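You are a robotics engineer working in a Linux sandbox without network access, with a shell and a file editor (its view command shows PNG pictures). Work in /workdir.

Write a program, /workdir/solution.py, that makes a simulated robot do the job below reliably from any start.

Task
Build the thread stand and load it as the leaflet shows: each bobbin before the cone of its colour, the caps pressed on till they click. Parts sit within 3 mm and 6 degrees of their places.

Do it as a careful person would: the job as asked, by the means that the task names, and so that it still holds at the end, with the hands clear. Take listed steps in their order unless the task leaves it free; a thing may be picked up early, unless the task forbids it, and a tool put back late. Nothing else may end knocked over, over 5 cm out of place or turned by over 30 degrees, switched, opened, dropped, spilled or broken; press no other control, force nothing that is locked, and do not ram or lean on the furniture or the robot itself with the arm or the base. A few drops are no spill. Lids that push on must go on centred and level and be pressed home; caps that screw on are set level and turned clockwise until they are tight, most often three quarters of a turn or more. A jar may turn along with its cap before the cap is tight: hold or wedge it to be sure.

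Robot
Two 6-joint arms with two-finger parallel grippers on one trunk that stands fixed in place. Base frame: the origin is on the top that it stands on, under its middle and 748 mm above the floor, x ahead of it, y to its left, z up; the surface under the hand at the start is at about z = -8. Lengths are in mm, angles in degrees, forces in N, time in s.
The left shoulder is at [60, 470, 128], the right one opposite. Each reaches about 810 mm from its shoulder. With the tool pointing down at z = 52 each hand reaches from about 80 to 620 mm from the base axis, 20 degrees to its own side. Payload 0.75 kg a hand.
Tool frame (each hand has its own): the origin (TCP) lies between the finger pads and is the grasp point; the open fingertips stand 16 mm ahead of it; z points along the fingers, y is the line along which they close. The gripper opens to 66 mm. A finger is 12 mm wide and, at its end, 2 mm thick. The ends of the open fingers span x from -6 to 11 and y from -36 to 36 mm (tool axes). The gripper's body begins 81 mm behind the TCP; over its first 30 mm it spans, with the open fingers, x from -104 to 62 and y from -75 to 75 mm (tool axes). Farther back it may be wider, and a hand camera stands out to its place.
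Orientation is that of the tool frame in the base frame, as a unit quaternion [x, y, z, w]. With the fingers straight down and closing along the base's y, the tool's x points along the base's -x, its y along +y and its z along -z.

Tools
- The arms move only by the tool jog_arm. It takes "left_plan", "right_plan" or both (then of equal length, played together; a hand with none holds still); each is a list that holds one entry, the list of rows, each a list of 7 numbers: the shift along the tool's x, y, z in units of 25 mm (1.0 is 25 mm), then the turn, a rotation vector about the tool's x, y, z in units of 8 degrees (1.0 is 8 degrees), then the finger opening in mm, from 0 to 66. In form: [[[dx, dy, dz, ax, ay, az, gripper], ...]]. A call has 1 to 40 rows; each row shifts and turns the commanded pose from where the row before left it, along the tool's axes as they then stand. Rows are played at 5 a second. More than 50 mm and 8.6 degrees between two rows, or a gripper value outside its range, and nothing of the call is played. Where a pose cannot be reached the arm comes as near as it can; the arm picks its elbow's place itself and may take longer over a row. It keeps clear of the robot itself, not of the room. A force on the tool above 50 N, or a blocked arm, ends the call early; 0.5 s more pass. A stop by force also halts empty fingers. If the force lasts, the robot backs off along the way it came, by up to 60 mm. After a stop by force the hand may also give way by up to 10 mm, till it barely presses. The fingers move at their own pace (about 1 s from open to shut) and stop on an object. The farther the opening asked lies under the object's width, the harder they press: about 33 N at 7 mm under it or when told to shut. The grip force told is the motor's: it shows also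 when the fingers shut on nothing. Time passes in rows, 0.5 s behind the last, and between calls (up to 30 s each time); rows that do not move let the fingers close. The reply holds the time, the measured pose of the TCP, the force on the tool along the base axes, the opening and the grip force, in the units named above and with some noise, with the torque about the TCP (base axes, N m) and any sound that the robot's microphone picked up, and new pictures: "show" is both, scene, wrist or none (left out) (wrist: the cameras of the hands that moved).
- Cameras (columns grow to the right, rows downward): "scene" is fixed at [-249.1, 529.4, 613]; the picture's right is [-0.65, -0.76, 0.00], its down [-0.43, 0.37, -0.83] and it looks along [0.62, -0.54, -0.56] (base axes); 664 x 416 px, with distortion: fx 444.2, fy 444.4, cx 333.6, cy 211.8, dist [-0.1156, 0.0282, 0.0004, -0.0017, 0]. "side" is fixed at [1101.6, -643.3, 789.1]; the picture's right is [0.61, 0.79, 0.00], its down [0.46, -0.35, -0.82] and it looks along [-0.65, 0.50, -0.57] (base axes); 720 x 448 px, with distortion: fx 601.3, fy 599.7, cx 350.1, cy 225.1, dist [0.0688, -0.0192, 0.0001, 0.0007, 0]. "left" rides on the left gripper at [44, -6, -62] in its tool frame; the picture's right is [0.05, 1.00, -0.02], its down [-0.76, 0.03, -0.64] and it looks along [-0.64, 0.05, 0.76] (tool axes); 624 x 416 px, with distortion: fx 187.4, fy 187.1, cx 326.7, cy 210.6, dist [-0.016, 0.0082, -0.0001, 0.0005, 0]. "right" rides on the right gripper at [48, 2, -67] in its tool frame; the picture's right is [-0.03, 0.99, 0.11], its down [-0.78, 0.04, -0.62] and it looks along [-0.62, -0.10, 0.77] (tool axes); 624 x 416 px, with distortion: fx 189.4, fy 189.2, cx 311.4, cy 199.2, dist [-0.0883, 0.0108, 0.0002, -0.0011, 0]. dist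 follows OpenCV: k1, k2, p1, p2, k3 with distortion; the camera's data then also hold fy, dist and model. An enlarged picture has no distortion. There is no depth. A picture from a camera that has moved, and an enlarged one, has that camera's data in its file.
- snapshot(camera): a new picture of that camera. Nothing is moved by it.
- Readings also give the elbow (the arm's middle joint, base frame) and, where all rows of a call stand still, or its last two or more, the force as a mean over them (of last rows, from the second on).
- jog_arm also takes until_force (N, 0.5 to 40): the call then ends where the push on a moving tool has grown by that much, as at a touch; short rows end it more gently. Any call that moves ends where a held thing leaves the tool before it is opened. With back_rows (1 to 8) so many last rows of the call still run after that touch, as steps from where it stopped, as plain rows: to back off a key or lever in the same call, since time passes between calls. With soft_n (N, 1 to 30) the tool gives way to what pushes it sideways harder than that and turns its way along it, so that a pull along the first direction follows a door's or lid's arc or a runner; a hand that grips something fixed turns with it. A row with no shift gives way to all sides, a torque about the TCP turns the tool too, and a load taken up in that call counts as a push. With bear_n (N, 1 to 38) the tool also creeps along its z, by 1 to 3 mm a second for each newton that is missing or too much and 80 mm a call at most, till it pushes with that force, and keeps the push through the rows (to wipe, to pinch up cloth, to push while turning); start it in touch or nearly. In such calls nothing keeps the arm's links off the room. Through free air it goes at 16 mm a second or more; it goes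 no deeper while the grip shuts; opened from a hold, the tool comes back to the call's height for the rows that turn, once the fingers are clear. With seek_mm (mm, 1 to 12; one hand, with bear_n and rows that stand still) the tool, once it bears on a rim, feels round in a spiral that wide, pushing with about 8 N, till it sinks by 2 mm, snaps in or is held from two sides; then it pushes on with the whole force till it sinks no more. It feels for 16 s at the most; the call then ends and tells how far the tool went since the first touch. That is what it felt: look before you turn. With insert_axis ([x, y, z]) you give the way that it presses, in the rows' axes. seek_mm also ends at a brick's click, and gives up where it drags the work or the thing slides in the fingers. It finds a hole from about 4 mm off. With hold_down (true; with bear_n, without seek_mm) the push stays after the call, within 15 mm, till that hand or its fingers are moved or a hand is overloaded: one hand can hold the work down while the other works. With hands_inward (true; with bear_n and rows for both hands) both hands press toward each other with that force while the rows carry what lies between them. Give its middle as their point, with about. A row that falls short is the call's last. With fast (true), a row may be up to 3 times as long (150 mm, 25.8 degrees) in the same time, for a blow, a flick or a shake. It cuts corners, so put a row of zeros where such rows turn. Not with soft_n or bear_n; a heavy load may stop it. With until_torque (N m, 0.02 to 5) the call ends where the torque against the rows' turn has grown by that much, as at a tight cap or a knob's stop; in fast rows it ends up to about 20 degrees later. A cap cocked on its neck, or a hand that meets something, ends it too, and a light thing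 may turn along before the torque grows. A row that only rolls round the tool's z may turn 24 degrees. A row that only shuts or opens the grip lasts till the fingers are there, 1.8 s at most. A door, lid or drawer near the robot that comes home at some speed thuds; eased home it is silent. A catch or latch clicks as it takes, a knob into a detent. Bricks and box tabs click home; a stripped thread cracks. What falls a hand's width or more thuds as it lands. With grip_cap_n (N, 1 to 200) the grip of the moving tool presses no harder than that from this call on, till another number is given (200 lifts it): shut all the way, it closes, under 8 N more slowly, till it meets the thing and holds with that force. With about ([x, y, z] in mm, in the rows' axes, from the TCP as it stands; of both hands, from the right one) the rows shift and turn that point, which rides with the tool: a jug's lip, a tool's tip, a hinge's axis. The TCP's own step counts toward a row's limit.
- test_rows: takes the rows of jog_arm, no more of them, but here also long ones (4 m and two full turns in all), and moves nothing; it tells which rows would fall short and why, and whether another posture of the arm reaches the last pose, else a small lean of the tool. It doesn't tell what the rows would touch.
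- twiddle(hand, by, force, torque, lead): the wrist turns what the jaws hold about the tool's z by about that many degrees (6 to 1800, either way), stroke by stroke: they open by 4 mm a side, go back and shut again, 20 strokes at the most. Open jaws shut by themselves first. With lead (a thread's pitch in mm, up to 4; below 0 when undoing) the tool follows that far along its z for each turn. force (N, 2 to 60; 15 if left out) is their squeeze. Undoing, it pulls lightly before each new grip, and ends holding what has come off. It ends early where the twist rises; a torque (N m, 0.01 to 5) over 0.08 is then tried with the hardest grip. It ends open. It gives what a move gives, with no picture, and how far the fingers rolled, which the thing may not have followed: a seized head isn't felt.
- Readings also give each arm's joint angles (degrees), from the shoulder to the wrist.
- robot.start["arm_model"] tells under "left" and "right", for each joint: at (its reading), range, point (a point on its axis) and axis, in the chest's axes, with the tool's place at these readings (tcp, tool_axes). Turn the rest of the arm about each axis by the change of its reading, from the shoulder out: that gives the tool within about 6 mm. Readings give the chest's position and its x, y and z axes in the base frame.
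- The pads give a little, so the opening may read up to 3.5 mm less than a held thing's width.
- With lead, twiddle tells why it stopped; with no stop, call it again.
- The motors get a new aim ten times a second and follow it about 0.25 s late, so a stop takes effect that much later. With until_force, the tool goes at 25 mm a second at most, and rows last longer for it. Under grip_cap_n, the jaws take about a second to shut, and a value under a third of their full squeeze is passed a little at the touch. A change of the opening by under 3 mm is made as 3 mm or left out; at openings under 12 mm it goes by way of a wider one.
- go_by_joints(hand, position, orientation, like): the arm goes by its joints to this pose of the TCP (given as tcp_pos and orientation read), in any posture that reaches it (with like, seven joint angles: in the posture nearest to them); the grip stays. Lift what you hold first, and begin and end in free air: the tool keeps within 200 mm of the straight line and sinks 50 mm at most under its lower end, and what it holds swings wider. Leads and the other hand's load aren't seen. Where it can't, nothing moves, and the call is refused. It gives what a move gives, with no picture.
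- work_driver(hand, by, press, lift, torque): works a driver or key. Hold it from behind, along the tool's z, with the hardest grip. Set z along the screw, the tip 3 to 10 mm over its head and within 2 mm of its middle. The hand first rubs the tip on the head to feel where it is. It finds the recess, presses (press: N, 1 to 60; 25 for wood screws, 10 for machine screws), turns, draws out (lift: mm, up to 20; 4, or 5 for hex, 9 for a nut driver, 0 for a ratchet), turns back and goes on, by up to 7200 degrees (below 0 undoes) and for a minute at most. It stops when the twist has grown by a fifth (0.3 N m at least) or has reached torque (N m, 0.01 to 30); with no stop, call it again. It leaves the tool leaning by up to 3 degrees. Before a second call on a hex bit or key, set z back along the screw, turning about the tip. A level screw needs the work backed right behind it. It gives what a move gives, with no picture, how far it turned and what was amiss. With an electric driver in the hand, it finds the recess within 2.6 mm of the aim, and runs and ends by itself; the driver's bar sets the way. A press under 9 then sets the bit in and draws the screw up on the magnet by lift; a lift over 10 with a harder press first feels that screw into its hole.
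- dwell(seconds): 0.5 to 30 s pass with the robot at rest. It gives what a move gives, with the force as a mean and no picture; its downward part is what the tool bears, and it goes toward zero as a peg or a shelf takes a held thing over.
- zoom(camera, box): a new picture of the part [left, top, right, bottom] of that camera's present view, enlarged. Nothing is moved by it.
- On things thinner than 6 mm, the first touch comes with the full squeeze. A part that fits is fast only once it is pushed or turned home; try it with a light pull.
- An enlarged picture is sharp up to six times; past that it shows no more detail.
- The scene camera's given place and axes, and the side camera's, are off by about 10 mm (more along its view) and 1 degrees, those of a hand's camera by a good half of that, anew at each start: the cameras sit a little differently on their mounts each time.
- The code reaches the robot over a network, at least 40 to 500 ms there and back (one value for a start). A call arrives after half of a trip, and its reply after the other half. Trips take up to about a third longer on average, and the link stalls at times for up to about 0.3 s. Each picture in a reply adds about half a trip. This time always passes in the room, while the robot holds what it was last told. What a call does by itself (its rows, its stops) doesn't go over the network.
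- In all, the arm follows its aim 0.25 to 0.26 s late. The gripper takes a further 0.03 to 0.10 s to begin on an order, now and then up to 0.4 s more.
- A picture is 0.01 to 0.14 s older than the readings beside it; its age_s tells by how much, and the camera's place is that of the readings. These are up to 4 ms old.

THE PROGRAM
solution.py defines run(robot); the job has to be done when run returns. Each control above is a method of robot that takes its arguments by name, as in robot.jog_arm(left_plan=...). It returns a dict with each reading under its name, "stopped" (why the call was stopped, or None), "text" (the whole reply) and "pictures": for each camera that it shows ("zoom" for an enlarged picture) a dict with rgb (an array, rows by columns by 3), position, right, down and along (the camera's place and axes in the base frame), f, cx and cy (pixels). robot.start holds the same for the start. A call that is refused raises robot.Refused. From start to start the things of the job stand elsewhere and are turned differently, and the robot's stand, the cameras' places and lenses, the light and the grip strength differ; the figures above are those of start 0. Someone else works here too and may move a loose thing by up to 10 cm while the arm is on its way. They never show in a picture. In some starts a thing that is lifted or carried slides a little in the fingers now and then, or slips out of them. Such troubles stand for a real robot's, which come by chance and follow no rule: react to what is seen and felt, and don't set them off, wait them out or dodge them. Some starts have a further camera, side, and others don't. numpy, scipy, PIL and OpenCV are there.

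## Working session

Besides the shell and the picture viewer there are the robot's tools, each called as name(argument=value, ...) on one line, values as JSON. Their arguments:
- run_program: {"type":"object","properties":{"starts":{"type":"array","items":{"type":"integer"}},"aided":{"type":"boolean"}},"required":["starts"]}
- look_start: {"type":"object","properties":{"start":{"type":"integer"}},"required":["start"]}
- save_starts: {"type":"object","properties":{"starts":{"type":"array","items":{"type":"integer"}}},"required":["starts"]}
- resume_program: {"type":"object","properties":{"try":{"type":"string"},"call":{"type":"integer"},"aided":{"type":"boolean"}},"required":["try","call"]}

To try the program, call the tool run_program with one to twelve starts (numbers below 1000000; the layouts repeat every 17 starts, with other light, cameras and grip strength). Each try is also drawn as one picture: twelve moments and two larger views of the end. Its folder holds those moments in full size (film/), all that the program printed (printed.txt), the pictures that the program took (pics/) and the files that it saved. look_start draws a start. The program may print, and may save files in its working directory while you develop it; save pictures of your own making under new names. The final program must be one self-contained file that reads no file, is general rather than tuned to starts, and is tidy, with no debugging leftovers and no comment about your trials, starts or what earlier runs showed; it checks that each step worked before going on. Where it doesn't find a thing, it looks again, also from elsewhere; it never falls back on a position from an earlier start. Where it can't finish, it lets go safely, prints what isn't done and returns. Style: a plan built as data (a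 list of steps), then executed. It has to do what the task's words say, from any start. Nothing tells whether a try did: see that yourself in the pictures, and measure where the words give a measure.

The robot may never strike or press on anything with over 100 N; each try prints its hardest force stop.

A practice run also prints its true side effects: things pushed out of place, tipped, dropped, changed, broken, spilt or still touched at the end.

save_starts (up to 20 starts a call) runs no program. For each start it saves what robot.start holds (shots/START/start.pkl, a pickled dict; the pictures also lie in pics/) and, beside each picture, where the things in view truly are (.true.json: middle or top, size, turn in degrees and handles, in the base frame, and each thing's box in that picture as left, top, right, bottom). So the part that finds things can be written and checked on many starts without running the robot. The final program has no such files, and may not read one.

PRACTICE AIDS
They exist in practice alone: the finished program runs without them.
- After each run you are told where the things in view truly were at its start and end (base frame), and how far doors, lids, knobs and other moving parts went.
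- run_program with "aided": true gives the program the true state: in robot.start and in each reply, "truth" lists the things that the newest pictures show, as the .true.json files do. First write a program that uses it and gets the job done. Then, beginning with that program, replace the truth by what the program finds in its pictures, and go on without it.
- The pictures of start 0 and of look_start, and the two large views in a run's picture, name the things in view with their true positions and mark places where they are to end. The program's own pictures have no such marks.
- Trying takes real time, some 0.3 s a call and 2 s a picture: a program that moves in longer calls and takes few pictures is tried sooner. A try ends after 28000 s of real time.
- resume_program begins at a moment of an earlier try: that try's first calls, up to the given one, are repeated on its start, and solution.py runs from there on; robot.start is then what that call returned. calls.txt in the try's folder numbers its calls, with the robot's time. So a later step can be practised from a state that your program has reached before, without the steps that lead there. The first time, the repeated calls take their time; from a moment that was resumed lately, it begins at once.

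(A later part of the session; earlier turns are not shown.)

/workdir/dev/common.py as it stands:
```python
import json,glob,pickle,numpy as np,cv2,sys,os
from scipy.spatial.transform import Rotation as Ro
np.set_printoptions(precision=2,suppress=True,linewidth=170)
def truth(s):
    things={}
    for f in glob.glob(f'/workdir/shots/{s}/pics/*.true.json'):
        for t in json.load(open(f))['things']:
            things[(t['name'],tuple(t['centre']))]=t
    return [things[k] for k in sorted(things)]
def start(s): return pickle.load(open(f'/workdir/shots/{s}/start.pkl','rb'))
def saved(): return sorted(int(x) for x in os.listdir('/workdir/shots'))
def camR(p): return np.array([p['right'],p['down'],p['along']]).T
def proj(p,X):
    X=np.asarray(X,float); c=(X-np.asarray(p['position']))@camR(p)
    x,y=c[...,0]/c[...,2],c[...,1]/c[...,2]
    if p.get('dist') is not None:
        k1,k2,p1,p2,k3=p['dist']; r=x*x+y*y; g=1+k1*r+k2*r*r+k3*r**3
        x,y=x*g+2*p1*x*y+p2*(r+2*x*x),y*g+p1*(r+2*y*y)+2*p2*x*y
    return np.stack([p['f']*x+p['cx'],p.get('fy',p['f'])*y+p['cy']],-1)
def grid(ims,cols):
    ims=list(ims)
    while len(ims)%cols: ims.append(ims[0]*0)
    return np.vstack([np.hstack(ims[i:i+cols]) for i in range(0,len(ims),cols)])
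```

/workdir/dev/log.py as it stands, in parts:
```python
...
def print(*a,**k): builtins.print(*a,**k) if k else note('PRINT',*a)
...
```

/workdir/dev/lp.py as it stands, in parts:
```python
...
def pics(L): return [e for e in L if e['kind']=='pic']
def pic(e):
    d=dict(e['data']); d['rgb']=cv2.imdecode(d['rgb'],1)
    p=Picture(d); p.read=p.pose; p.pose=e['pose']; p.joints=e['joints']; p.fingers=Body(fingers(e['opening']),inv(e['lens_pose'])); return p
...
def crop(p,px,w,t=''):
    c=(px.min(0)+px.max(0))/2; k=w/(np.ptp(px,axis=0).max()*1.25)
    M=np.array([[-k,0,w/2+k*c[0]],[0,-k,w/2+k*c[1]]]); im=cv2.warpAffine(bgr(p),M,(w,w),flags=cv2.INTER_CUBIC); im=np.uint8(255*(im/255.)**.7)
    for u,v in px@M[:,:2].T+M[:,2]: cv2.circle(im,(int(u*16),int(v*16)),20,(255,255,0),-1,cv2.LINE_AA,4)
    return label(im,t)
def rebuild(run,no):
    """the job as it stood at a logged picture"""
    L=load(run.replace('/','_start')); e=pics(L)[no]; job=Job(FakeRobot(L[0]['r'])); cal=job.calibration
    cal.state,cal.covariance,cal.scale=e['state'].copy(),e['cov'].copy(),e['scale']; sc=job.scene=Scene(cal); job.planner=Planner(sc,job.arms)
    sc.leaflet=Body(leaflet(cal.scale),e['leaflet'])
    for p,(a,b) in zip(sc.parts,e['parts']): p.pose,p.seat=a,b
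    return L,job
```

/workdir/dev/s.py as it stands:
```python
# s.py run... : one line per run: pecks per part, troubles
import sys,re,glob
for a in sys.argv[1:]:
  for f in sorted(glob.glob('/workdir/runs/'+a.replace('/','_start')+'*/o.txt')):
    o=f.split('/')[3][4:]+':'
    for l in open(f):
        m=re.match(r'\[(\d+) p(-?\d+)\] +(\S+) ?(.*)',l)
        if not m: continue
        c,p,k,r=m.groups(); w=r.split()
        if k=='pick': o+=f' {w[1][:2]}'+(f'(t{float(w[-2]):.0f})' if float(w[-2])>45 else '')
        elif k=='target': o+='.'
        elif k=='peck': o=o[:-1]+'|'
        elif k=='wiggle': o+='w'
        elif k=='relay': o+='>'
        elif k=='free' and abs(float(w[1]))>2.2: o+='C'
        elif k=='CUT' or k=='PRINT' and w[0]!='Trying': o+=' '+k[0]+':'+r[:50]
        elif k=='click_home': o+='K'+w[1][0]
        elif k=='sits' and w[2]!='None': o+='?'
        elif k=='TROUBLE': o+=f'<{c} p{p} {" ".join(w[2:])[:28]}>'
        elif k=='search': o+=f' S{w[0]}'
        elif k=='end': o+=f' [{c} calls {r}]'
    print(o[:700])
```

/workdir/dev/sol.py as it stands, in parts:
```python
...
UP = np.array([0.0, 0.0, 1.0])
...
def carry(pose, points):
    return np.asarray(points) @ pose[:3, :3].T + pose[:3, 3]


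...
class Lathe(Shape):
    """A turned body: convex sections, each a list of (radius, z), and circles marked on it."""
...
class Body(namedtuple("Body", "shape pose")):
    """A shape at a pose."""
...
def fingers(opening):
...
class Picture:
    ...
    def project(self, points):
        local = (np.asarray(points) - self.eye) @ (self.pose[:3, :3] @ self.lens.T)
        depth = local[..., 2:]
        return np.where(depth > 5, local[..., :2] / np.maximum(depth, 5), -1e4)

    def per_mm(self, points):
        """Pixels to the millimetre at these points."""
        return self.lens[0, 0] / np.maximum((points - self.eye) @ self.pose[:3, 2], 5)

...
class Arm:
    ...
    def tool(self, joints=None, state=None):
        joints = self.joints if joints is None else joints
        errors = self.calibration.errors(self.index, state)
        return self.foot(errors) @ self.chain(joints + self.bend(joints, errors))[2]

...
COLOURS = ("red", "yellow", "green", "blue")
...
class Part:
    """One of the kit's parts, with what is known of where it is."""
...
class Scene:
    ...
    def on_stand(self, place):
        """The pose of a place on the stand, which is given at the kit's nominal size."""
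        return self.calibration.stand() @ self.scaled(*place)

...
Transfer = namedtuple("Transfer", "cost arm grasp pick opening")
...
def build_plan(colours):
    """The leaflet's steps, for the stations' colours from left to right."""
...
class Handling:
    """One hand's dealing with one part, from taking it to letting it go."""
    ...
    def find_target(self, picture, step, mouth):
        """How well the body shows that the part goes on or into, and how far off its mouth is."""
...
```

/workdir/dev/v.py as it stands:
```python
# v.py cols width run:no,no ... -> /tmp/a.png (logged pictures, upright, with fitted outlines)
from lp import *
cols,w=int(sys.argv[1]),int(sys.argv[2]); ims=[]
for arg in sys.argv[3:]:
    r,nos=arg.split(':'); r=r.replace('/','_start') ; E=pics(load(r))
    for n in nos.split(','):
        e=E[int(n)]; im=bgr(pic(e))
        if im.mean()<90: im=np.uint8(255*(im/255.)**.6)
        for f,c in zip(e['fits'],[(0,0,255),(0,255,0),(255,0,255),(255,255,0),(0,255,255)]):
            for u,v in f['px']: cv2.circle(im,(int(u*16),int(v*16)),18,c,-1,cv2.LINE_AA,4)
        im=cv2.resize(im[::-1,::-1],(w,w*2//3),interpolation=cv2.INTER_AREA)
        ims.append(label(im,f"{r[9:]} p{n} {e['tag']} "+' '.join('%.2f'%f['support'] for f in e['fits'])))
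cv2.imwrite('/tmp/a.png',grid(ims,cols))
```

run_program(starts=[126,0,165,168,171,174,177,183])

```text
start 126: the program ran to its end; ended at 1267 s after 758 calls; force stops 0; side effects: none; picture: runs/024_start126/film.png
truly, at the start (base frame, mm): thread stand base middle [339.0, -4.0, 39.0], turned -87.0 degrees; spool pin middle [244.0, 302.0, 9.0], turned -83.0 degrees; red thread cone middle [424.0, -203.0, 29.0], turned -87.0 degrees; red bobbin middle [212.0, -200.0, 3.0], turned 112.0 degrees; spool pin middle [399.0, 264.0, 46.0], turned 72.0 degrees; yellow thread cone middle [349.0, -207.0, 29.0], turned -87.0 degrees; yellow bobbin middle [252.0, -303.0, 3.0], turned 68.0 degrees; spool pin middle [341.0, 199.0, 46.0], turned 4.0 degrees; green thread cone middle [422.0, -266.0, 29.0], turned 172.0 degrees; green bobbin middle [319.0, -330.0, 3.0], turned -5.0 degrees; spool pin middle [402.0, 202.0, 46.0], turned 113.0 degrees; blue thread cone middle [334.0, -292.0, 29.0], turned -68.0 degrees; blue bobbin middle [258.0, -225.0, 3.0], turned -37.0 degrees; mast rod middle [366.0, 321.0, 47.0], turned -133.0 degrees; thread guide bar middle [220.0, -11.0, 5.0], turned -87.0 degrees; spool cap middle [214.0, 316.0, 7.0], turned -97.0 degrees
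truly, at the end (base frame, mm): thread stand base middle [341.0, -6.0, 39.0], turned -87.0 degrees; spool pin middle [342.0, 94.0, 52.0], turned 102.0 degrees; red thread cone middle [342.0, 94.0, 54.0], turned -1.0 degrees; red bobbin middle [293.0, 92.0, 24.0], turned 138.0 degrees; spool pin middle [345.0, 28.0, 52.0], turned 74.0 degrees; yellow thread cone middle [345.0, 27.0, 54.0], turned -73.0 degrees; yellow bobbin middle [296.0, 26.0, 24.0], turned 94.0 degrees; spool pin middle [348.0, -39.0, 52.0], turned -6.0 degrees; green thread cone middle [349.0, -38.0, 54.0], turned -162.0 degrees; green bobbin middle [299.0, -40.0, 24.0], turned -2.0 degrees; spool pin middle [351.0, -105.0, 52.0], turned 83.0 degrees; blue thread cone middle [351.0, -104.0, 54.0], turned -41.0 degrees; blue bobbin middle [302.0, -106.0, 24.0], turned -34.0 degrees; mast rod middle [390.0, -4.0, 110.0], turned -172.0 degrees; thread guide bar middle [390.0, -4.0, 150.0], turned -87.0 degrees; spool cap middle [345.0, 28.0, 95.0], turned -107.0 degrees

start 0: the program ran to its end; ended at 1126 s after 705 calls; force stops 0; side effects: none; picture: runs/024_start0/film.png
truly, at the start (base frame, mm): thread stand base middle [318.0, -11.0, 40.0], turned -85.0 degrees; spool pin middle [274.0, 351.0, 50.0], turned -146.0 degrees; red thread cone middle [414.0, -211.0, 29.0], turned -85.0 degrees; red bobbin middle [262.0, -237.0, 3.0], turned -89.0 degrees; spool pin middle [403.0, 360.0, 50.0], turned -78.0 degrees; yellow thread cone middle [337.0, -218.0, 29.0], turned -85.0 degrees; yellow bobbin middle [287.0, -331.0, 3.0], turned -159.0 degrees; spool pin middle [313.0, 197.0, 47.0], turned 168.0 degrees; green thread cone middle [561.0, -265.0, 24.0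], turned -138.0 degrees; green bobbin middle [212.0, -229.0, 3.0], turned -146.0 degrees; spool pin middle [376.0, 203.0, 47.0], turned -118.0 degrees; blue thread cone middle [427.0, -265.0, 29.0], turned -179.0 degrees; blue bobbin middle [417.0, -317.0, 3.0], turned 43.0 degrees; mast rod middle [334.0, 322.0, 48.0], turned -160.0 degrees; thread guide bar middle [198.0, -22.0, 4.0], turned -85.0 degrees; spool cap middle [160.0, 242.0, 7.0], turned 16.0 degrees
truly, at the end (base frame, mm): thread stand base middle [319.0, -11.0, 40.0], turned -85.0 degrees; spool pin middle [322.0, 23.0, 52.0], turned -175.0 degrees; red thread cone middle [316.0, 92.0, 54.0], turned -108.0 degrees; red bobbin middle [266.0, 87.0, 24.0], turned -95.0 degrees; spool pin middle [315.0, 91.0, 52.0], turned -121.0 degrees; yellow thread cone middle [322.0, 25.0, 54.0], turned -72.0 degrees; yellow bobbin middle [271.0, 19.0, 24.0], turned -134.0 degrees; spool pin middle [328.0, -44.0, 52.0], turned 149.0 degrees; green thread cone middle [328.0, -43.0, 54.0], turned -96.0 degrees; green bobbin middle [278.0, -48.0, 24.0], turned -140.0 degrees; spool pin middle [334.0, -111.0, 52.0], turned -149.0 degrees; blue thread cone middle [335.0, -111.0, 54.0], turned -162.0 degrees; blue bobbin middle [284.0, -115.0, 24.0], turned 73.0 degrees; mast rod middle [369.0, -6.0, 112.0], turned 156.0 degrees; thread guide bar middle [369.0, -7.0, 153.0], turned -84.0 degrees; spool cap middle [328.0, -44.0, 96.0], turned -18.0 degrees

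start 165: the program ran to its end; ended at 1312 s after 750 calls; force stops 0; side effects: none; picture: runs/024_start165/film.png
truly, at the start (base frame, mm): thread stand base middle [296.0, -3.0, 43.0], turned -90.0 degrees; spool pin middle [304.0, 380.0, 42.0], turned -76.0 degrees; red thread cone middle [372.0, -210.0, 32.0], turned -90.0 degrees; red bobbin middle [511.0, -239.0, 0.0], turned 96.0 degrees; spool pin middle [502.0, 314.0, 6.0], turned -50.0 degrees; yellow thread cone middle [295.0, -210.0, 32.0], turned -90.0 degrees; yellow bobbin middle [155.0, -173.0, 6.0], turned -45.0 degrees; spool pin middle [311.0, 204.0, 49.0], turned 178.0 degrees; green thread cone middle [483.0, -294.0, 26.0], turned 177.0 degrees; green bobbin middle [210.0, -229.0, 6.0], turned -118.0 degrees; spool pin middle [373.0, 204.0, 49.0], turned 101.0 degrees; blue thread cone middle [349.0, -276.0, 32.0], turned 158.0 degrees; blue bobbin middle [346.0, -346.0, 6.0], turned 83.0 degrees; mast rod middle [343.0, 326.0, 50.0], turned 108.0 degrees; thread guide bar middle [175.0, -3.0, 7.0], turned -90.0 degrees; spool cap middle [239.0, 239.0, 9.0], turned -121.0 degrees
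truly, at the end (base frame, mm): thread stand base middle [296.0, 0.0, 43.0], turned -91.0 degrees; spool pin middle [303.0, 34.0, 55.0], turned -124.0 degrees; red thread cone middle [304.0, 102.0, 57.0], turned -68.0 degrees; red bobbin middle [253.0, 102.0, 27.0], turned 72.0 degrees; spool pin middle [304.0, 101.0, 55.0], turned -138.0 degrees; yellow thread cone middle [303.0, 35.0, 57.0], turned -79.0 degrees; yellow bobbin middle [252.0, 35.0, 27.0], turned 3.0 degrees; spool pin middle [301.0, -34.0, 55.0], turned 165.0 degrees; green thread cone middle [302.0, -33.0, 57.0], turned -147.0 degrees; green bobbin middle [252.0, -33.0, 27.0], turned -118.0 degrees; spool pin middle [301.0, -101.0, 55.0], turned 74.0 degrees; blue thread cone middle [302.0, -100.0, 57.0], turned -178.0 degrees; blue bobbin middle [251.0, -100.0, 27.0], turned 82.0 degrees; mast rod middle [347.0, -1.0, 115.0], turned 58.0 degrees; thread guide bar middle [347.0, -1.0, 155.0], turned -91.0 degrees; spool cap middle [301.0, -101.0, 99.0], turned 176.0 degrees

start 168: the program ran to its end; ended at 1580 s after 760 calls; force stops 0; side effects: none; picture: runs/024_start168/film.png
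truly, at the start (base frame, mm): thread stand base middle [373.0, 96.0, 47.0], turned -87.0 degrees; spool pin middle [208.0, 416.0, 52.0], turned -82.0 degrees; red thread cone middle [460.0, -106.0, 37.0], turned -87.0 degrees; red bobbin middle [465.0, -165.0, 11.0], turned 26.0 degrees; spool pin middle [466.0, 485.0, 46.0], turned -92.0 degrees; yellow thread cone middle [383.0, -111.0, 37.0], turned -87.0 degrees; yellow bobbin middle [293.0, -99.0, 11.0], turned -37.0 degrees; spool pin middle [375.0, 304.0, 54.0], turned 6.0 degrees; green thread cone middle [382.0, -179.0, 37.0], turned 61.0 degrees; green bobbin middle [368.0, -244.0, 11.0], turned 42.0 degrees; spool pin middle [437.0, 307.0, 54.0], turned -136.0 degrees; blue thread cone middle [294.0, -242.0, 37.0], turned 141.0 degrees; blue bobbin middle [405.0, -289.0, 5.0], turned 100.0 degrees; mast rod middle [400.0, 427.0, 55.0], turned 90.0 degrees; thread guide bar middle [252.0, 89.0, 12.0], turned -87.0 degrees; spool cap middle [322.0, 484.0, 8.0], turned 33.0 degrees
truly, at the end (base frame, mm): thread stand base middle [375.0, 98.0, 47.0], turned -87.0 degrees; spool pin middle [376.0, 199.0, 60.0], turned -104.0 degrees; red thread cone middle [376.0, 198.0, 62.0], turned -47.0 degrees; red bobbin middle [326.0, 197.0, 32.0], turned -18.0 degrees; spool pin middle [385.0, -2.0, 60.0], turned -149.0 degrees; yellow thread cone middle [379.0, 132.0, 62.0], turned -37.0 degrees; yellow bobbin middle [329.0, 129.0, 32.0], turned -34.0 degrees; spool pin middle [379.0, 132.0, 60.0], turned -5.0 degrees; green thread cone middle [382.0, 66.0, 62.0], turned 75.0 degrees; green bobbin middle [332.0, 63.0, 32.0], turned 22.0 degrees; spool pin middle [382.0, 65.0, 60.0], turned -169.0 degrees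; blue thread cone middle [385.0, -2.0, 62.0], turned 155.0 degrees; blue bobbin middle [335.0, -5.0, 32.0], turned 89.0 degrees; mast rod middle [425.0, 100.0, 120.0], turned 56.0 degrees; thread guide bar middle [425.0, 100.0, 160.0], turned -87.0 degrees; spool cap middle [376.0, 199.0, 104.0], turned 48.0 degrees

start 171: the program ran to its end; ended at 1132 s after 704 calls; force stops 0; side effects: none; picture: runs/024_start171/film.png
truly, at the start (base frame, mm): thread stand base middle [334.0, 4.0, 47.0], turned -84.0 degrees; spool pin middle [396.0, 380.0, 57.0], turned -102.0 degrees; red thread cone middle [431.0, -203.0, 36.0], turned 10.0 degrees; red bobbin middle [290.0, -400.0, 4.0], turned 60.0 degrees; spool pin middle [270.0, 351.0, 52.0], turned 154.0 degrees; yellow thread cone middle [357.0, -205.0, 36.0], turned -84.0 degrees; yellow bobbin middle [306.0, -342.0, 10.0], turned -148.0 degrees; spool pin middle [325.0, 215.0, 54.0], turned -80.0 degrees; green thread cone middle [396.0, -306.0, 36.0], turned 176.0 degrees; green bobbin middle [450.0, -252.0, 10.0], turned 109.0 degrees; spool pin middle [389.0, 222.0, 54.0], turned -143.0 degrees; blue thread cone middle [235.0, -321.0, 36.0], turned 111.0 degrees; blue bobbin middle [282.0, -286.0, 10.0], turned -70.0 degrees; mast rod middle [344.0, 342.0, 55.0], turned -39.0 degrees; thread guide bar middle [212.0, -9.0, 11.0], turned -84.0 degrees; spool cap middle [261.0, 216.0, 13.0], turned 55.0 degrees
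truly, at the end (base frame, mm): thread stand base middle [334.0, 4.0, 47.0], turned -84.0 degrees; spool pin middle [337.0, 38.0, 60.0], turned -143.0 degrees; red thread cone middle [330.0, 108.0, 62.0], turned -19.0 degrees; red bobbin middle [279.0, 102.0, 31.0], turned 89.0 degrees; spool pin middle [329.0, 107.0, 60.0], turned 136.0 degrees; yellow thread cone middle [337.0, 40.0, 62.0], turned -65.0 degrees; yellow bobbin middle [286.0, 34.0, 31.0], turned -154.0 degrees; spool pin middle [344.0, -30.0, 60.0], turned -97.0 degrees; green thread cone middle [345.0, -30.0, 62.0], turned -154.0 degrees; green bobbin middle [293.0, -36.0, 31.0], turned -148.0 degrees; spool pin middle [352.0, -98.0, 60.0], turned -172.0 degrees; blue thread cone middle [353.0, -97.0, 62.0], turned 129.0 degrees; blue bobbin middle [301.0, -103.0, 31.0], turned -50.0 degrees; mast rod middle [385.0, 10.0, 120.0], turned -70.0 degrees; thread guide bar middle [385.0, 10.0, 161.0], turned -84.0 degrees; spool cap middle [352.0, -98.0, 104.0], turned 121.0 degrees

start 174: the program ran to its end; ended at 1203 s after 717 calls; force stops 0; side effects: none; picture: runs/024_start174/film.png
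truly, at the start (base frame, mm): thread stand base middle [306.0, -21.0, 42.0], turned -88.0 degrees; spool pin middle [312.0, 442.0, 5.0], turned 178.0 degrees; red thread cone middle [383.0, -246.0, 31.0], turned -76.0 degrees; red bobbin middle [202.0, -312.0, 4.0], turned 90.0 degrees; spool pin middle [256.0, 301.0, 47.0], turned 123.0 degrees; yellow thread cone middle [311.0, -232.0, 31.0], turned -88.0 degrees; yellow bobbin middle [196.0, -188.0, 4.0], turned 20.0 degrees; spool pin middle [314.0, 191.0, 49.0], turned -47.0 degrees; green thread cone middle [361.0, -334.0, 31.0], turned 36.0 degrees; green bobbin middle [353.0, -375.0, 4.0], turned 143.0 degrees; spool pin middle [378.0, 193.0, 49.0], turned -154.0 degrees; blue thread cone middle [277.0, -281.0, 31.0], turned 5.0 degrees; blue bobbin middle [301.0, -346.0, 4.0], turned 178.0 degrees; mast rod middle [343.0, 317.0, 50.0], turned 171.0 degrees; thread guide bar middle [183.0, -24.0, 6.0], turned -88.0 degrees; spool cap middle [214.0, 386.0, 2.0], turned 63.0 degrees
truly, at the end (base frame, mm): thread stand base middle [306.0, -20.0, 42.0], turned -89.0 degrees; spool pin middle [310.0, 83.0, 55.0], turned -48.0 degrees; red thread cone middle [310.0, 84.0, 57.0], turned -40.0 degrees; red bobbin middle [259.0, 83.0, 26.0], turned 139.0 degrees; spool pin middle [311.0, 15.0, 55.0], turned 99.0 degrees; yellow thread cone middle [312.0, 15.0, 57.0], turned -75.0 degrees; yellow bobbin middle [260.0, 14.0, 26.0], turned 35.0 degrees; spool pin middle [313.0, -55.0, 55.0], turned -59.0 degrees; green thread cone middle [313.0, -54.0, 57.0], turned 74.0 degrees; green bobbin middle [261.0, -55.0, 26.0], turned 122.0 degrees; spool pin middle [314.0, -123.0, 55.0], turned 171.0 degrees;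 blue thread cone middle [314.0, -123.0, 57.0], turned 18.0 degrees; blue bobbin middle [263.0, -124.0, 26.0], turned -168.0 degrees; mast rod middle [357.0, -19.0, 116.0], turned 127.0 degrees; thread guide bar middle [357.0, -19.0, 157.0], turned -89.0 degrees; spool cap middle [310.0, 83.0, 99.0], turned 29.0 degrees

start 177: the program ran to its end; ended at 2457 s after 1364 calls; force stops 0; side effects: wj guide is still touched; picture: runs/024_start177/film.png
truly, at the start (base frame, mm): thread stand base middle [339.0, -4.0, 39.0], turned -87.0 degrees; spool pin middle [247.0, 302.0, 9.0], turned -82.0 degrees; red thread cone middle [424.0, -203.0, 29.0], turned -87.0 degrees; red bobbin middle [212.0, -200.0, 3.0], turned 112.0 degrees; spool pin middle [399.0, 264.0, 46.0], turned 72.0 degrees; yellow thread cone middle [349.0, -207.0, 29.0], turned -87.0 degrees; yellow bobbin middle [252.0, -303.0, 3.0], turned 68.0 degrees; spool pin middle [341.0, 199.0, 46.0], turned 4.0 degrees; green thread cone middle [422.0, -266.0, 29.0], turned 172.0 degrees; green bobbin middle [319.0, -330.0, 3.0], turned -5.0 degrees; spool pin middle [402.0, 202.0, 46.0], turned 113.0 degrees; blue thread cone middle [334.0, -292.0, 29.0], turned -68.0 degrees; blue bobbin middle [258.0, -225.0, 3.0], turned -37.0 degrees; mast rod middle [366.0, 321.0, 47.0], turned -133.0 degrees; thread guide bar middle [220.0, -11.0, 5.0], turned -87.0 degrees; spool cap middle [214.0, 316.0, 7.0], turned -97.0 degrees
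truly, at the end (base frame, mm): thread stand base middle [340.0, -3.0, 39.0], turned -87.0 degrees; spool pin middle [341.0, 97.0, 52.0], turned -61.0 degrees; red thread cone middle [342.0, 98.0, 54.0], turned 0.0 degrees; red bobbin middle [292.0, 95.0, 24.0], turned 134.0 degrees; spool pin middle [344.0, 31.0, 52.0], turned 49.0 degrees; yellow thread cone middle [345.0, 31.0, 54.0], turned -71.0 degrees; yellow bobbin middle [295.0, 29.0, 24.0], turned 89.0 degrees; spool pin middle [347.0, -35.0, 52.0], turned -8.0 degrees; green thread cone middle [348.0, -34.0, 54.0], turned -161.0 degrees; green bobbin middle [298.0, -37.0, 24.0], turned -3.0 degrees; spool pin middle [350.0, -102.0, 52.0], turned 83.0 degrees; blue thread cone middle [351.0, -101.0, 54.0], turned -41.0 degrees; blue bobbin middle [301.0, -103.0, 24.0], turned -34.0 degrees; mast rod middle [389.0, 0.0, 110.0], turned -168.0 degrees; thread guide bar middle [366.0, -63.0, 193.0], turned -88.0 degrees; spool cap middle [344.0, 31.0, 95.0], turned -105.0 degrees

start 183: the program ran to its end; ended at 1287 s after 728 calls; force stops 0; side effects: none; picture: runs/024_start183/film.png
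truly, at the start (base frame, mm): thread stand base middle [358.0, -33.0, 43.0], turned -94.0 degrees; spool pin middle [476.0, 349.0, 42.0], turned 164.0 degrees; red thread cone middle [415.0, -237.0, 33.0], turned -94.0 degrees; red bobbin middle [257.0, -358.0, 8.0], turned 39.0 degrees; spool pin middle [494.0, 211.0, 52.0], turned 173.0 degrees; yellow thread cone middle [341.0, -232.0, 33.0], turned -94.0 degrees; yellow bobbin middle [277.0, -245.0, 8.0], turned 15.0 degrees; spool pin middle [284.0, 156.0, 13.0], turned -53.0 degrees; green thread cone middle [535.0, -331.0, 27.0], turned 58.0 degrees; green bobbin middle [212.0, -353.0, 8.0], turned 127.0 degrees; spool pin middle [446.0, 161.0, 49.0], turned 87.0 degrees; blue thread cone middle [410.0, -336.0, 33.0], turned 132.0 degrees; blue bobbin middle [361.0, -346.0, 8.0], turned 120.0 degrees; mast rod middle [425.0, 281.0, 50.0], turned -86.0 degrees; thread guide bar middle [241.0, -24.0, 9.0], turned -94.0 degrees; spool cap middle [343.0, 345.0, 5.0], turned -175.0 degrees
truly, at the end (base frame, mm): thread stand base middle [358.0, -33.0, 43.0], turned -94.0 degrees; spool pin middle [366.0, -1.0, 55.0], turned 124.0 degrees; red thread cone middle [371.0, 65.0, 57.0], turned -63.0 degrees; red bobbin middle [323.0, 68.0, 28.0], turned 35.0 degrees; spool pin middle [357.0, -130.0, 55.0], turned 131.0 degrees; yellow thread cone middle [367.0, 0.0, 57.0], turned -76.0 degrees; yellow bobbin middle [318.0, 3.0, 28.0], turned 23.0 degrees; spool pin middle [371.0, 64.0, 55.0], turned 15.0 degrees; green thread cone middle [362.0, -65.0, 57.0], turned 101.0 degrees; green bobbin middle [313.0, -62.0, 28.0], turned 122.0 degrees; spool pin middle [361.0, -66.0, 55.0], turned 71.0 degrees;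 blue thread cone middle [357.0, -131.0, 57.0], turned 155.0 degrees; blue bobbin middle [308.0, -126.0, 28.0], turned 167.0 degrees; mast rod middle [406.0, -36.0, 113.0], turned -116.0 degrees; thread guide bar middle [406.0, -36.0, 152.0], turned -94.0 degrees; spool cap middle [371.0, 64.0, 97.0], turned -158.0 degrees
```

```bash
cd /workdir/dev; python3 s.py 024; sed -n '/pick teal bar/,$p' ../runs/024_start177/o.txt | cut -c1-130 | head -34; tail -8 ../runs/024_start177/o.txt | cut -c1-200
```

```text
start0: bo| bo| bo| bo| pi| pi| pi| pi| co| co| co| co| ca|KT ca| ca|wKT ca|KT ma| ba| P:The stand is built and loaded. [705 calls cpu 45 t 1126 mem 302]
start126: bo| bo| bo| bo|w pi|w pi| pi| pi(t95)> pi(t55)|w co| co| co| co| ca|wKT ca|KT ca|KT ca|wKT ma| ba| P:The stand is built and loaded. [758 calls cpu 131 t 1267 mem 345]
start165: bo|w bo|w bo| bo| pi| pi| pi|w pi(t95)> pi(t65)|w co| co| co| co| ca<485 p93 it is not where it was seen> S3 ca|KT ca|KT ca|KT ca|wKT ma| ba| P:The stand is built and loaded. [750 calls cpu 128 t 1312 mem 355]
start168: bo| bo| bo| bo| pi| pi| pi| pi| co> co| co| co| co| ca|KT ca|wKT ca|KT ca|KT ma| ba| P:The stand is built and loaded. [760 calls cpu 48 t 1580 mem 327]
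start171: bo| bo| bo| bo| pi| pi|w pi| pi| co| co| co| co| ca|CKT ca|KT ca|KT ca|KT ma| ba| P:The stand is built and loaded. [704 calls cpu 46 t 1132 mem 317]
start174: bo|w bo|w bo| bo|ww pi| pi| pi| pi(t65)| co| co| co| co| ca|KT ca|KT ca|KT ca|KT ma| ba| P:The stand is built and loaded. [717 calls cpu 121 t 1203 mem 347]
start177: bo| bo|w bo|w bo| pi|ww| pi| pi| pi(t65)| co| co| co| co| ca|KT ca|KT ca|KT ca|KT ma|ww ba|ww|ww|ww|ww|ww|ww|ww|ww<860 p141 it does not go onto its seat> ba|ww|ww|ww..|ww|ww|ww<986 p161 it does not go onto its seat> ba|ww|ww|ww|ww|ww|ww|ww|ww<1121 p179 it does not go onto its seat>? ba|ww.......<1200 p208 it does not go onto its seat> ba|ww|ww|ww|ww|ww|ww|ww|ww<1346 p226 it does not go onto its seat> ba. C: [1364 calls cpu 148 t 2457 mem 351]
start183: bo|w bo| bo| bo|w pi| pi| pi|w pi(t65)| co| co| co| co| ca|wKT ca|KT ca|KT ca|KT ma|w ba| P:The stand is built and loaded. [728 calls cpu 198 t 1287 mem 355]
[721 p125] pick teal bar left 0.37 0.58 [4.6 -11.4 0.2] tilt 25.00 True
[722 p125]       off [0.8 2.8 -3.2]
[723 p125]       off [-0.1 0.4 -0.5]
[724 p125]   at [0.5 0.5 0.3]
[729 p127]   load 0.71 91 [-0.2 -3.0 0.7 -0.7 0.0 -0.1]
[729 p127]   target 0.54 0 [0.5 -0.1 0.6] stand True [-0.1 0.4 -0.0]
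[735 p127]     poise 5 3.68 [-0.3 0.4] [1.2 -0.8 0.9] 1.30
[738 p127]   peck [0.3 -0.8 -0.1] 3.60 1.60
[739 p127]   wiggle [0.2 -1.0 -0.0] 3.80 1.76
[740 p127]   wiggle [0.1 -0.0 0.2] 8.80 1.81
[744 p129]   load 0.72 93 [0.0 0.1 -0.0 -0.2 0.0 0.2]
[744 p129]   target 0.58 0 [-0.2 -0.7 0.1] stand True [0.0 0.2 0.0]
[757 p129]     poise 12 0.83 [-0.1 -0.3] [2.8 -3.0 3.8] 1.30
[761 p129]   peck [0.0 -0.1 0.7] 5.80 1.13
[762 p129]   wiggle [1.1 -2.0 0.9] 9.60 0.73
[763 p129]   wiggle [0.0 0.3 0.6] 6.70 1.29
[767 p131]   load 0.71 93 [0.2 -0.3 0.1 -0.1 0.0 -0.0]
[767 p131]   target 0.63 0 [0.2 -0.5 0.6] stand True [-0.1 -0.1 -0.0]
[775 p131]     poise 7 0.36 [0.6 -0.8] [-1.6 1.2 2.4] 1.70
[779 p131]   peck [0.4 -0.3 0.3] 5.00 1.17
[780 p131]   wiggle [0.5 0.2 0.3] 7.10 1.37
[781 p131]   wiggle [0.2 -0.6 0.3] 8.20 1.24
[785 p133]   load 0.72 93 [-0.5 0.1 -0.0 -0.1 0.0 0.0]
[785 p133]   target 0.55 0 [0.2 -1.1 0.1] stand True [0.1 0.5 0.0]
[791 p133]     poise 5 2.23 [-0.1 -0.0] [-0.6 0.3 1.0] 2.30
[794 p133]   peck [0.3 -1.8 0.8] 3.90 0.82
[795 p133]   wiggle [0.4 -1.2 0.8] 5.40 1.26
[796 p133]   wiggle [0.1 -1.1 0.7] 8.90 1.37
[800 p135]   load 0.72 93 [0.4 -0.1 -0.1 -0.2 0.0 -0.1]
[800 p135]   target 0.64 0 [0.0 -0.4 -0.2] stand True [-0.1 -0.6 0.0]
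[804 p135]     poise 3 1.14 [0.1 -0.0] [-2.8 3.8 -1.0] 1.70
[807 p135]   peck [1.4 -1.0 1.4] 4.30 0.75
[809 p135]   wiggle [1.0 -1.1 0.9] 5.20 1.10
[810 p135]   wiggle [0.5 -0.1 1.1] 6.40 1.54
[1356 p228] pick teal bar left 0.59 0.63 [1.2 -2.6 0.4] tilt 15.00 True
[1357 p228]       off [0.8 -1.3 -6.5]
[1358 p228]       off [0.8 -0.3 -4.8]
[1359 p228]   at [0.1 0.4 0.3]
[1364 p230]   load 0.70 91 [0.1 -0.7 1.6 -0.1 0.0 -0.7]
[1364 p230]   target 0.66 0 [-0.3 0.1 0.6] stand True [-0.2 0.6 -0.0]
[1364 p230] CUT
[1364 p230] end cpu 148 t 2457 mem 351
```

```bash
cd /workdir/dev && grep "bar" ../runs/024_start177/o.txt | head -3 | cut -c1-100; grep -h "found teal\|pick teal" ../runs/02[234]*/o.txt | cut -d' ' -f3- | cut -c1-62 | paste - - | head -24; python3 v.py 2 700 024/177:125,127
```

```text
[47 p20]   maybe bar 0.82
[47 p20] found teal bar 0.82 [-119.8 -0.7 -20.8] 1.00
[721 p125] pick teal bar left 0.37 0.58 [4.6 -11.4 0.2] tilt 25.00 True
found teal bar 0.80 [-124.8 0.7 -21.5] 1.00	pick teal bar left 0.29 0.94 [0.9 0.2 0.1] tilt 25.00 True
found teal bar 0.85 [-124.6 0.6 -21.6] 1.00	pick teal bar right 0.14 0.91 [-0.0 0.5 0.1] tilt 15.00 True
found teal bar 0.82 [-119.8 -0.8 -20.8] 1.00	pick teal bar left 0.37 0.92 [0.2 0.2 0.1] tilt 25.00 True
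found teal bar 0.81 [-119.1 -0.2 -20.8] 1.00	pick teal bar right 0.16 0.91 [-0.4 1.0 0.1] tilt 15.00 True
found teal bar 0.80 [-123.6 0.4 -21.4] 1.00	found teal bar 0.89 [-118.5 0.0 -20.4] 1.00
pick teal bar right 0.15 0.92 [-1.9 2.0 0.1] tilt 15.00 True	found teal bar 0.78 [-124.3 0.6 -21.6] 1.00
pick teal bar left 0.28 0.93 [0.5 -0.8 0.1] tilt 25.00 True	found teal bar 0.81 [-118.2 -0.2 -20.7] 1.00
pick teal bar left 0.41 0.92 [-0.4 0.7 0.2] tilt 25.00 True	found teal bar 0.86 [-122.6 0.5 -21.2] 1.00
pick teal bar left 0.24 0.92 [0.9 -1.0 -0.0] tilt 15.00 True	found teal bar 0.86 [-117.3 -0.2 -20.4] 1.00
pick teal bar left 0.42 0.93 [0.4 -0.2 -0.0] tilt 25.00 True	found teal bar 0.89 [-120.5 -0.2 -21.0] 1.00
pick teal bar right 0.46 0.93 [0.4 -0.1 -0.0] tilt 25.00 True	found teal bar 0.91 [-120.1 -0.4 -20.9] 1.00
pick teal bar right 0.15 0.93 [-0.7 1.0 0.2] tilt 15.00 True	found teal bar 0.87 [-122.1 0.5 -21.1] 1.00
pick teal bar right 0.27 0.92 [0.3 -0.1 0.2] tilt 25.00 True	found teal bar 0.88 [-118.2 0.0 -20.4] 1.00
pick teal bar right 0.08 0.92 [-0.3 0.2 0.1] tilt 15.00 True	found teal bar 0.85 [-119.3 -0.3 -20.8] 1.00
pick teal bar left 0.21 0.93 [0.4 -0.3 0.0] tilt 15.00 True	found teal bar 0.85 [-124.2 0.7 -21.5] 1.00
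pick teal bar right 0.14 0.91 [0.1 -0.7 1.0] tilt 15.00 True	found teal bar 0.83 [-121.5 -0.2 -21.3] 1.00
pick teal bar right 0.24 0.91 [-0.3 1.2 0.1] tilt 15.00 True	found teal bar 0.84 [-119.0 -0.7 -20.8] 1.00
pick teal bar left 0.37 0.91 [0.3 0.4 -0.0] tilt 25.00 True	found teal bar 0.79 [-122.4 0.1 -21.2] 1.00
pick teal bar right 0.13 0.91 [-0.4 -0.3 0.2] tilt 15.00 True	found teal bar 0.86 [-121.4 -0.3 -21.2] 1.00
pick teal bar left 0.10 0.89 [-0.2 0.7 -0.1] tilt 5.00 True	found teal bar 0.89 [-123.8 -0.1 -21.4] 1.00
pick teal bar left 0.29 0.95 [-0.4 -0.1 -0.1] tilt 25.00 True	found teal bar 0.87 [-124.4 -0.5 -21.7] 1.00
pick teal bar right 0.14 0.95 [-0.3 1.5 0.4] tilt 15.00 True	found teal bar 0.82 [-119.8 -0.7 -20.8] 1.00
pick teal bar left 0.37 0.58 [4.6 -11.4 0.2] tilt 25.00 True	pick teal bar left 0.57 0.63 [0.6 -1.3 0.3] tilt 15.00 True
pick teal bar left 0.59 0.64 [-0.6 -1.5 0.3] tilt 15.00 True	pick teal bar left 0.61 0.62 [-0.0 -2.4 0.3] tilt 15.00 True
```

View /tmp/a.png

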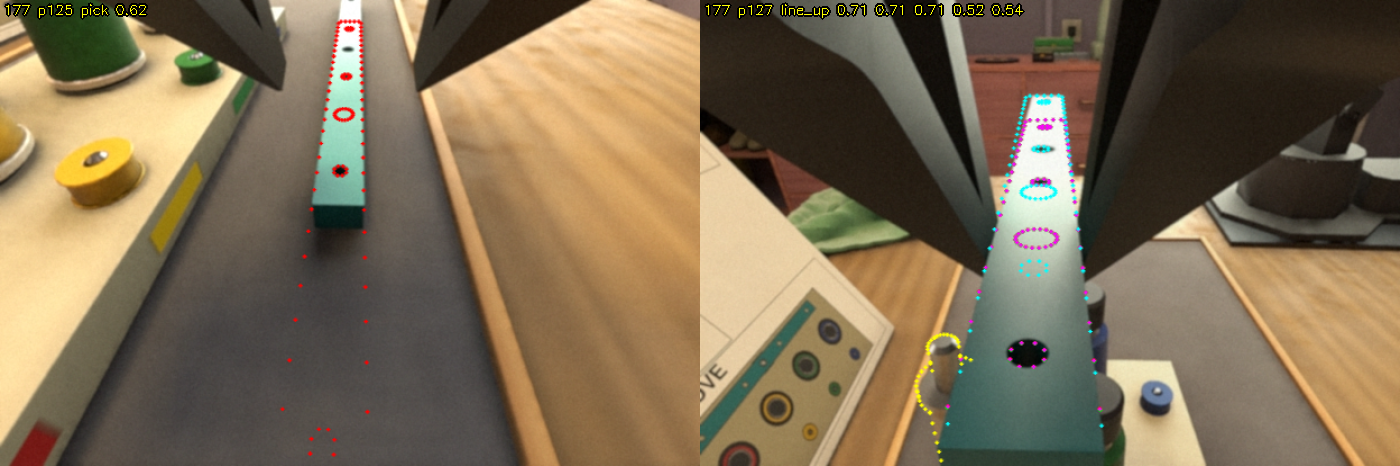

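```bash
cd /workdir/dev && grep "  target\|  load" ../runs/024_start177/o.txt | sed -n '/p186\]/,/p208\]/p' | cut -c1-60 | paste - - | head -8; cat > /tmp/t.py <<'EOF'
import sys; sys.path.insert(0,'/workdir/dev')
from lp import *
import lp,re
from collections import defaultdict
np.set_printoptions(precision=2,suppress=True,linewidth=170)
num=lambda s:[float(x) for x in re.findall(r'-?\d+\.?\d*',s)]
D=defaultdict(list); ld=lp.load; plan=build_plan(COLOURS); ims=[]
SEC=[[(5.8, 0), (7, 1.2), (7, 20)], [(9, 20), (9, 23.3), (8.3, 24)],[(7, 24), (7, 84)], [(9, 84), (9, 88)],[(4, 88), (4, 100.8), (2.8, 102)]]
for d in sorted(glob.glob('/workdir/runs/02[34]_*')):
    run=d.split('/')[-1]; L=ld(run); E=pics(L); lp.load=lambda r:L
    for l in open(d+'/o.txt'):
        m=re.match(r'\[(\d+) p(-?\d+)\] +(\S+) ?(.*)',l); c,p,k,r=m.groups()
        if k=='pick': kind=r.split()[1]
        if k=='target': no=int(p); old=np.array(num(r)[2:5]); sup=num(r)[0]
        if k!='miss' or kind!='bar': continue
        real=old+num(r)[:3]; e=E[no]; _,job=rebuild(run,no); arm=job.arms[e['hand']=='right']; arm.joints=e['joints']; sc=job.scene
        f=max(e['fits'][:4],key=lambda f:f['support']); step=plan[-1]
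        h=Handling(job,Part(step.kind,'',sc.shapes[step.kind]),Transfer(0,arm,inv(f['pose'])@arm.tool(),None,0))
        P=pic(e); P.fingers=Body(fingers(e['opening']+4),P.fingers.pose); mouth=carry(sc.on_stand(step.seat),step.depth*sc.scale*UP)
        px=e['fits'][4]['px']; c0=P.project(mouth-8*UP); ims.append(crop(P,px[norm(px-c0,axis=1)<17*P.per_mm(mouth)],330,run[9:]))
        for name,marks in dict(none=[],a=[(2.8,102),(4,100.8)],b=[(2.8,102),(4,100.8),(9,88)],c=[(4,100.8),(9,88),(4.05,88.05)]).items():
            sc.shapes['mast']=sc.parts[-2].shape=Lathe(SEC,marks,sc.scale)
            s2,mv=h.find_target(P,step,mouth); D[name].append([*(mv-real)[:2],s2])
for k,v in D.items():
    v=np.array(v); print(k,len(v),v[:,:2].mean(0),v[:,:2].std(0),np.sort(v[:,2]))
cv2.imwrite('/tmp/a.png',grid(ims[:10],5))
EOF
python3 /tmp/t.py
```

```text
none 15 [-0.44 -0.32] [0.38 0.84] [0.56 0.59 0.61 0.62 0.63 0.64 0.65 0.66 0.66 0.69 0.74 0.75 0.77 0.78 0.79]
a 15 [-0.38 -0.2 ] [0.35 0.65] [0.58 0.64 0.65 0.65 0.66 0.68 0.68 0.69 0.69 0.7  0.7  0.71 0.73 0.75 0.76]
b 15 [-0.39 -0.34] [0.35 0.81] [0.54 0.56 0.59 0.61 0.61 0.62 0.64 0.66 0.66 0.66 0.69 0.69 0.7  0.74 0.78]
c 15 [-0.45 -0.39] [0.4  1.11] [0.53 0.59 0.59 0.6  0.68 0.69 0.7  0.7  0.71 0.72 0.73 0.74 0.75 0.77 0.82]
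```

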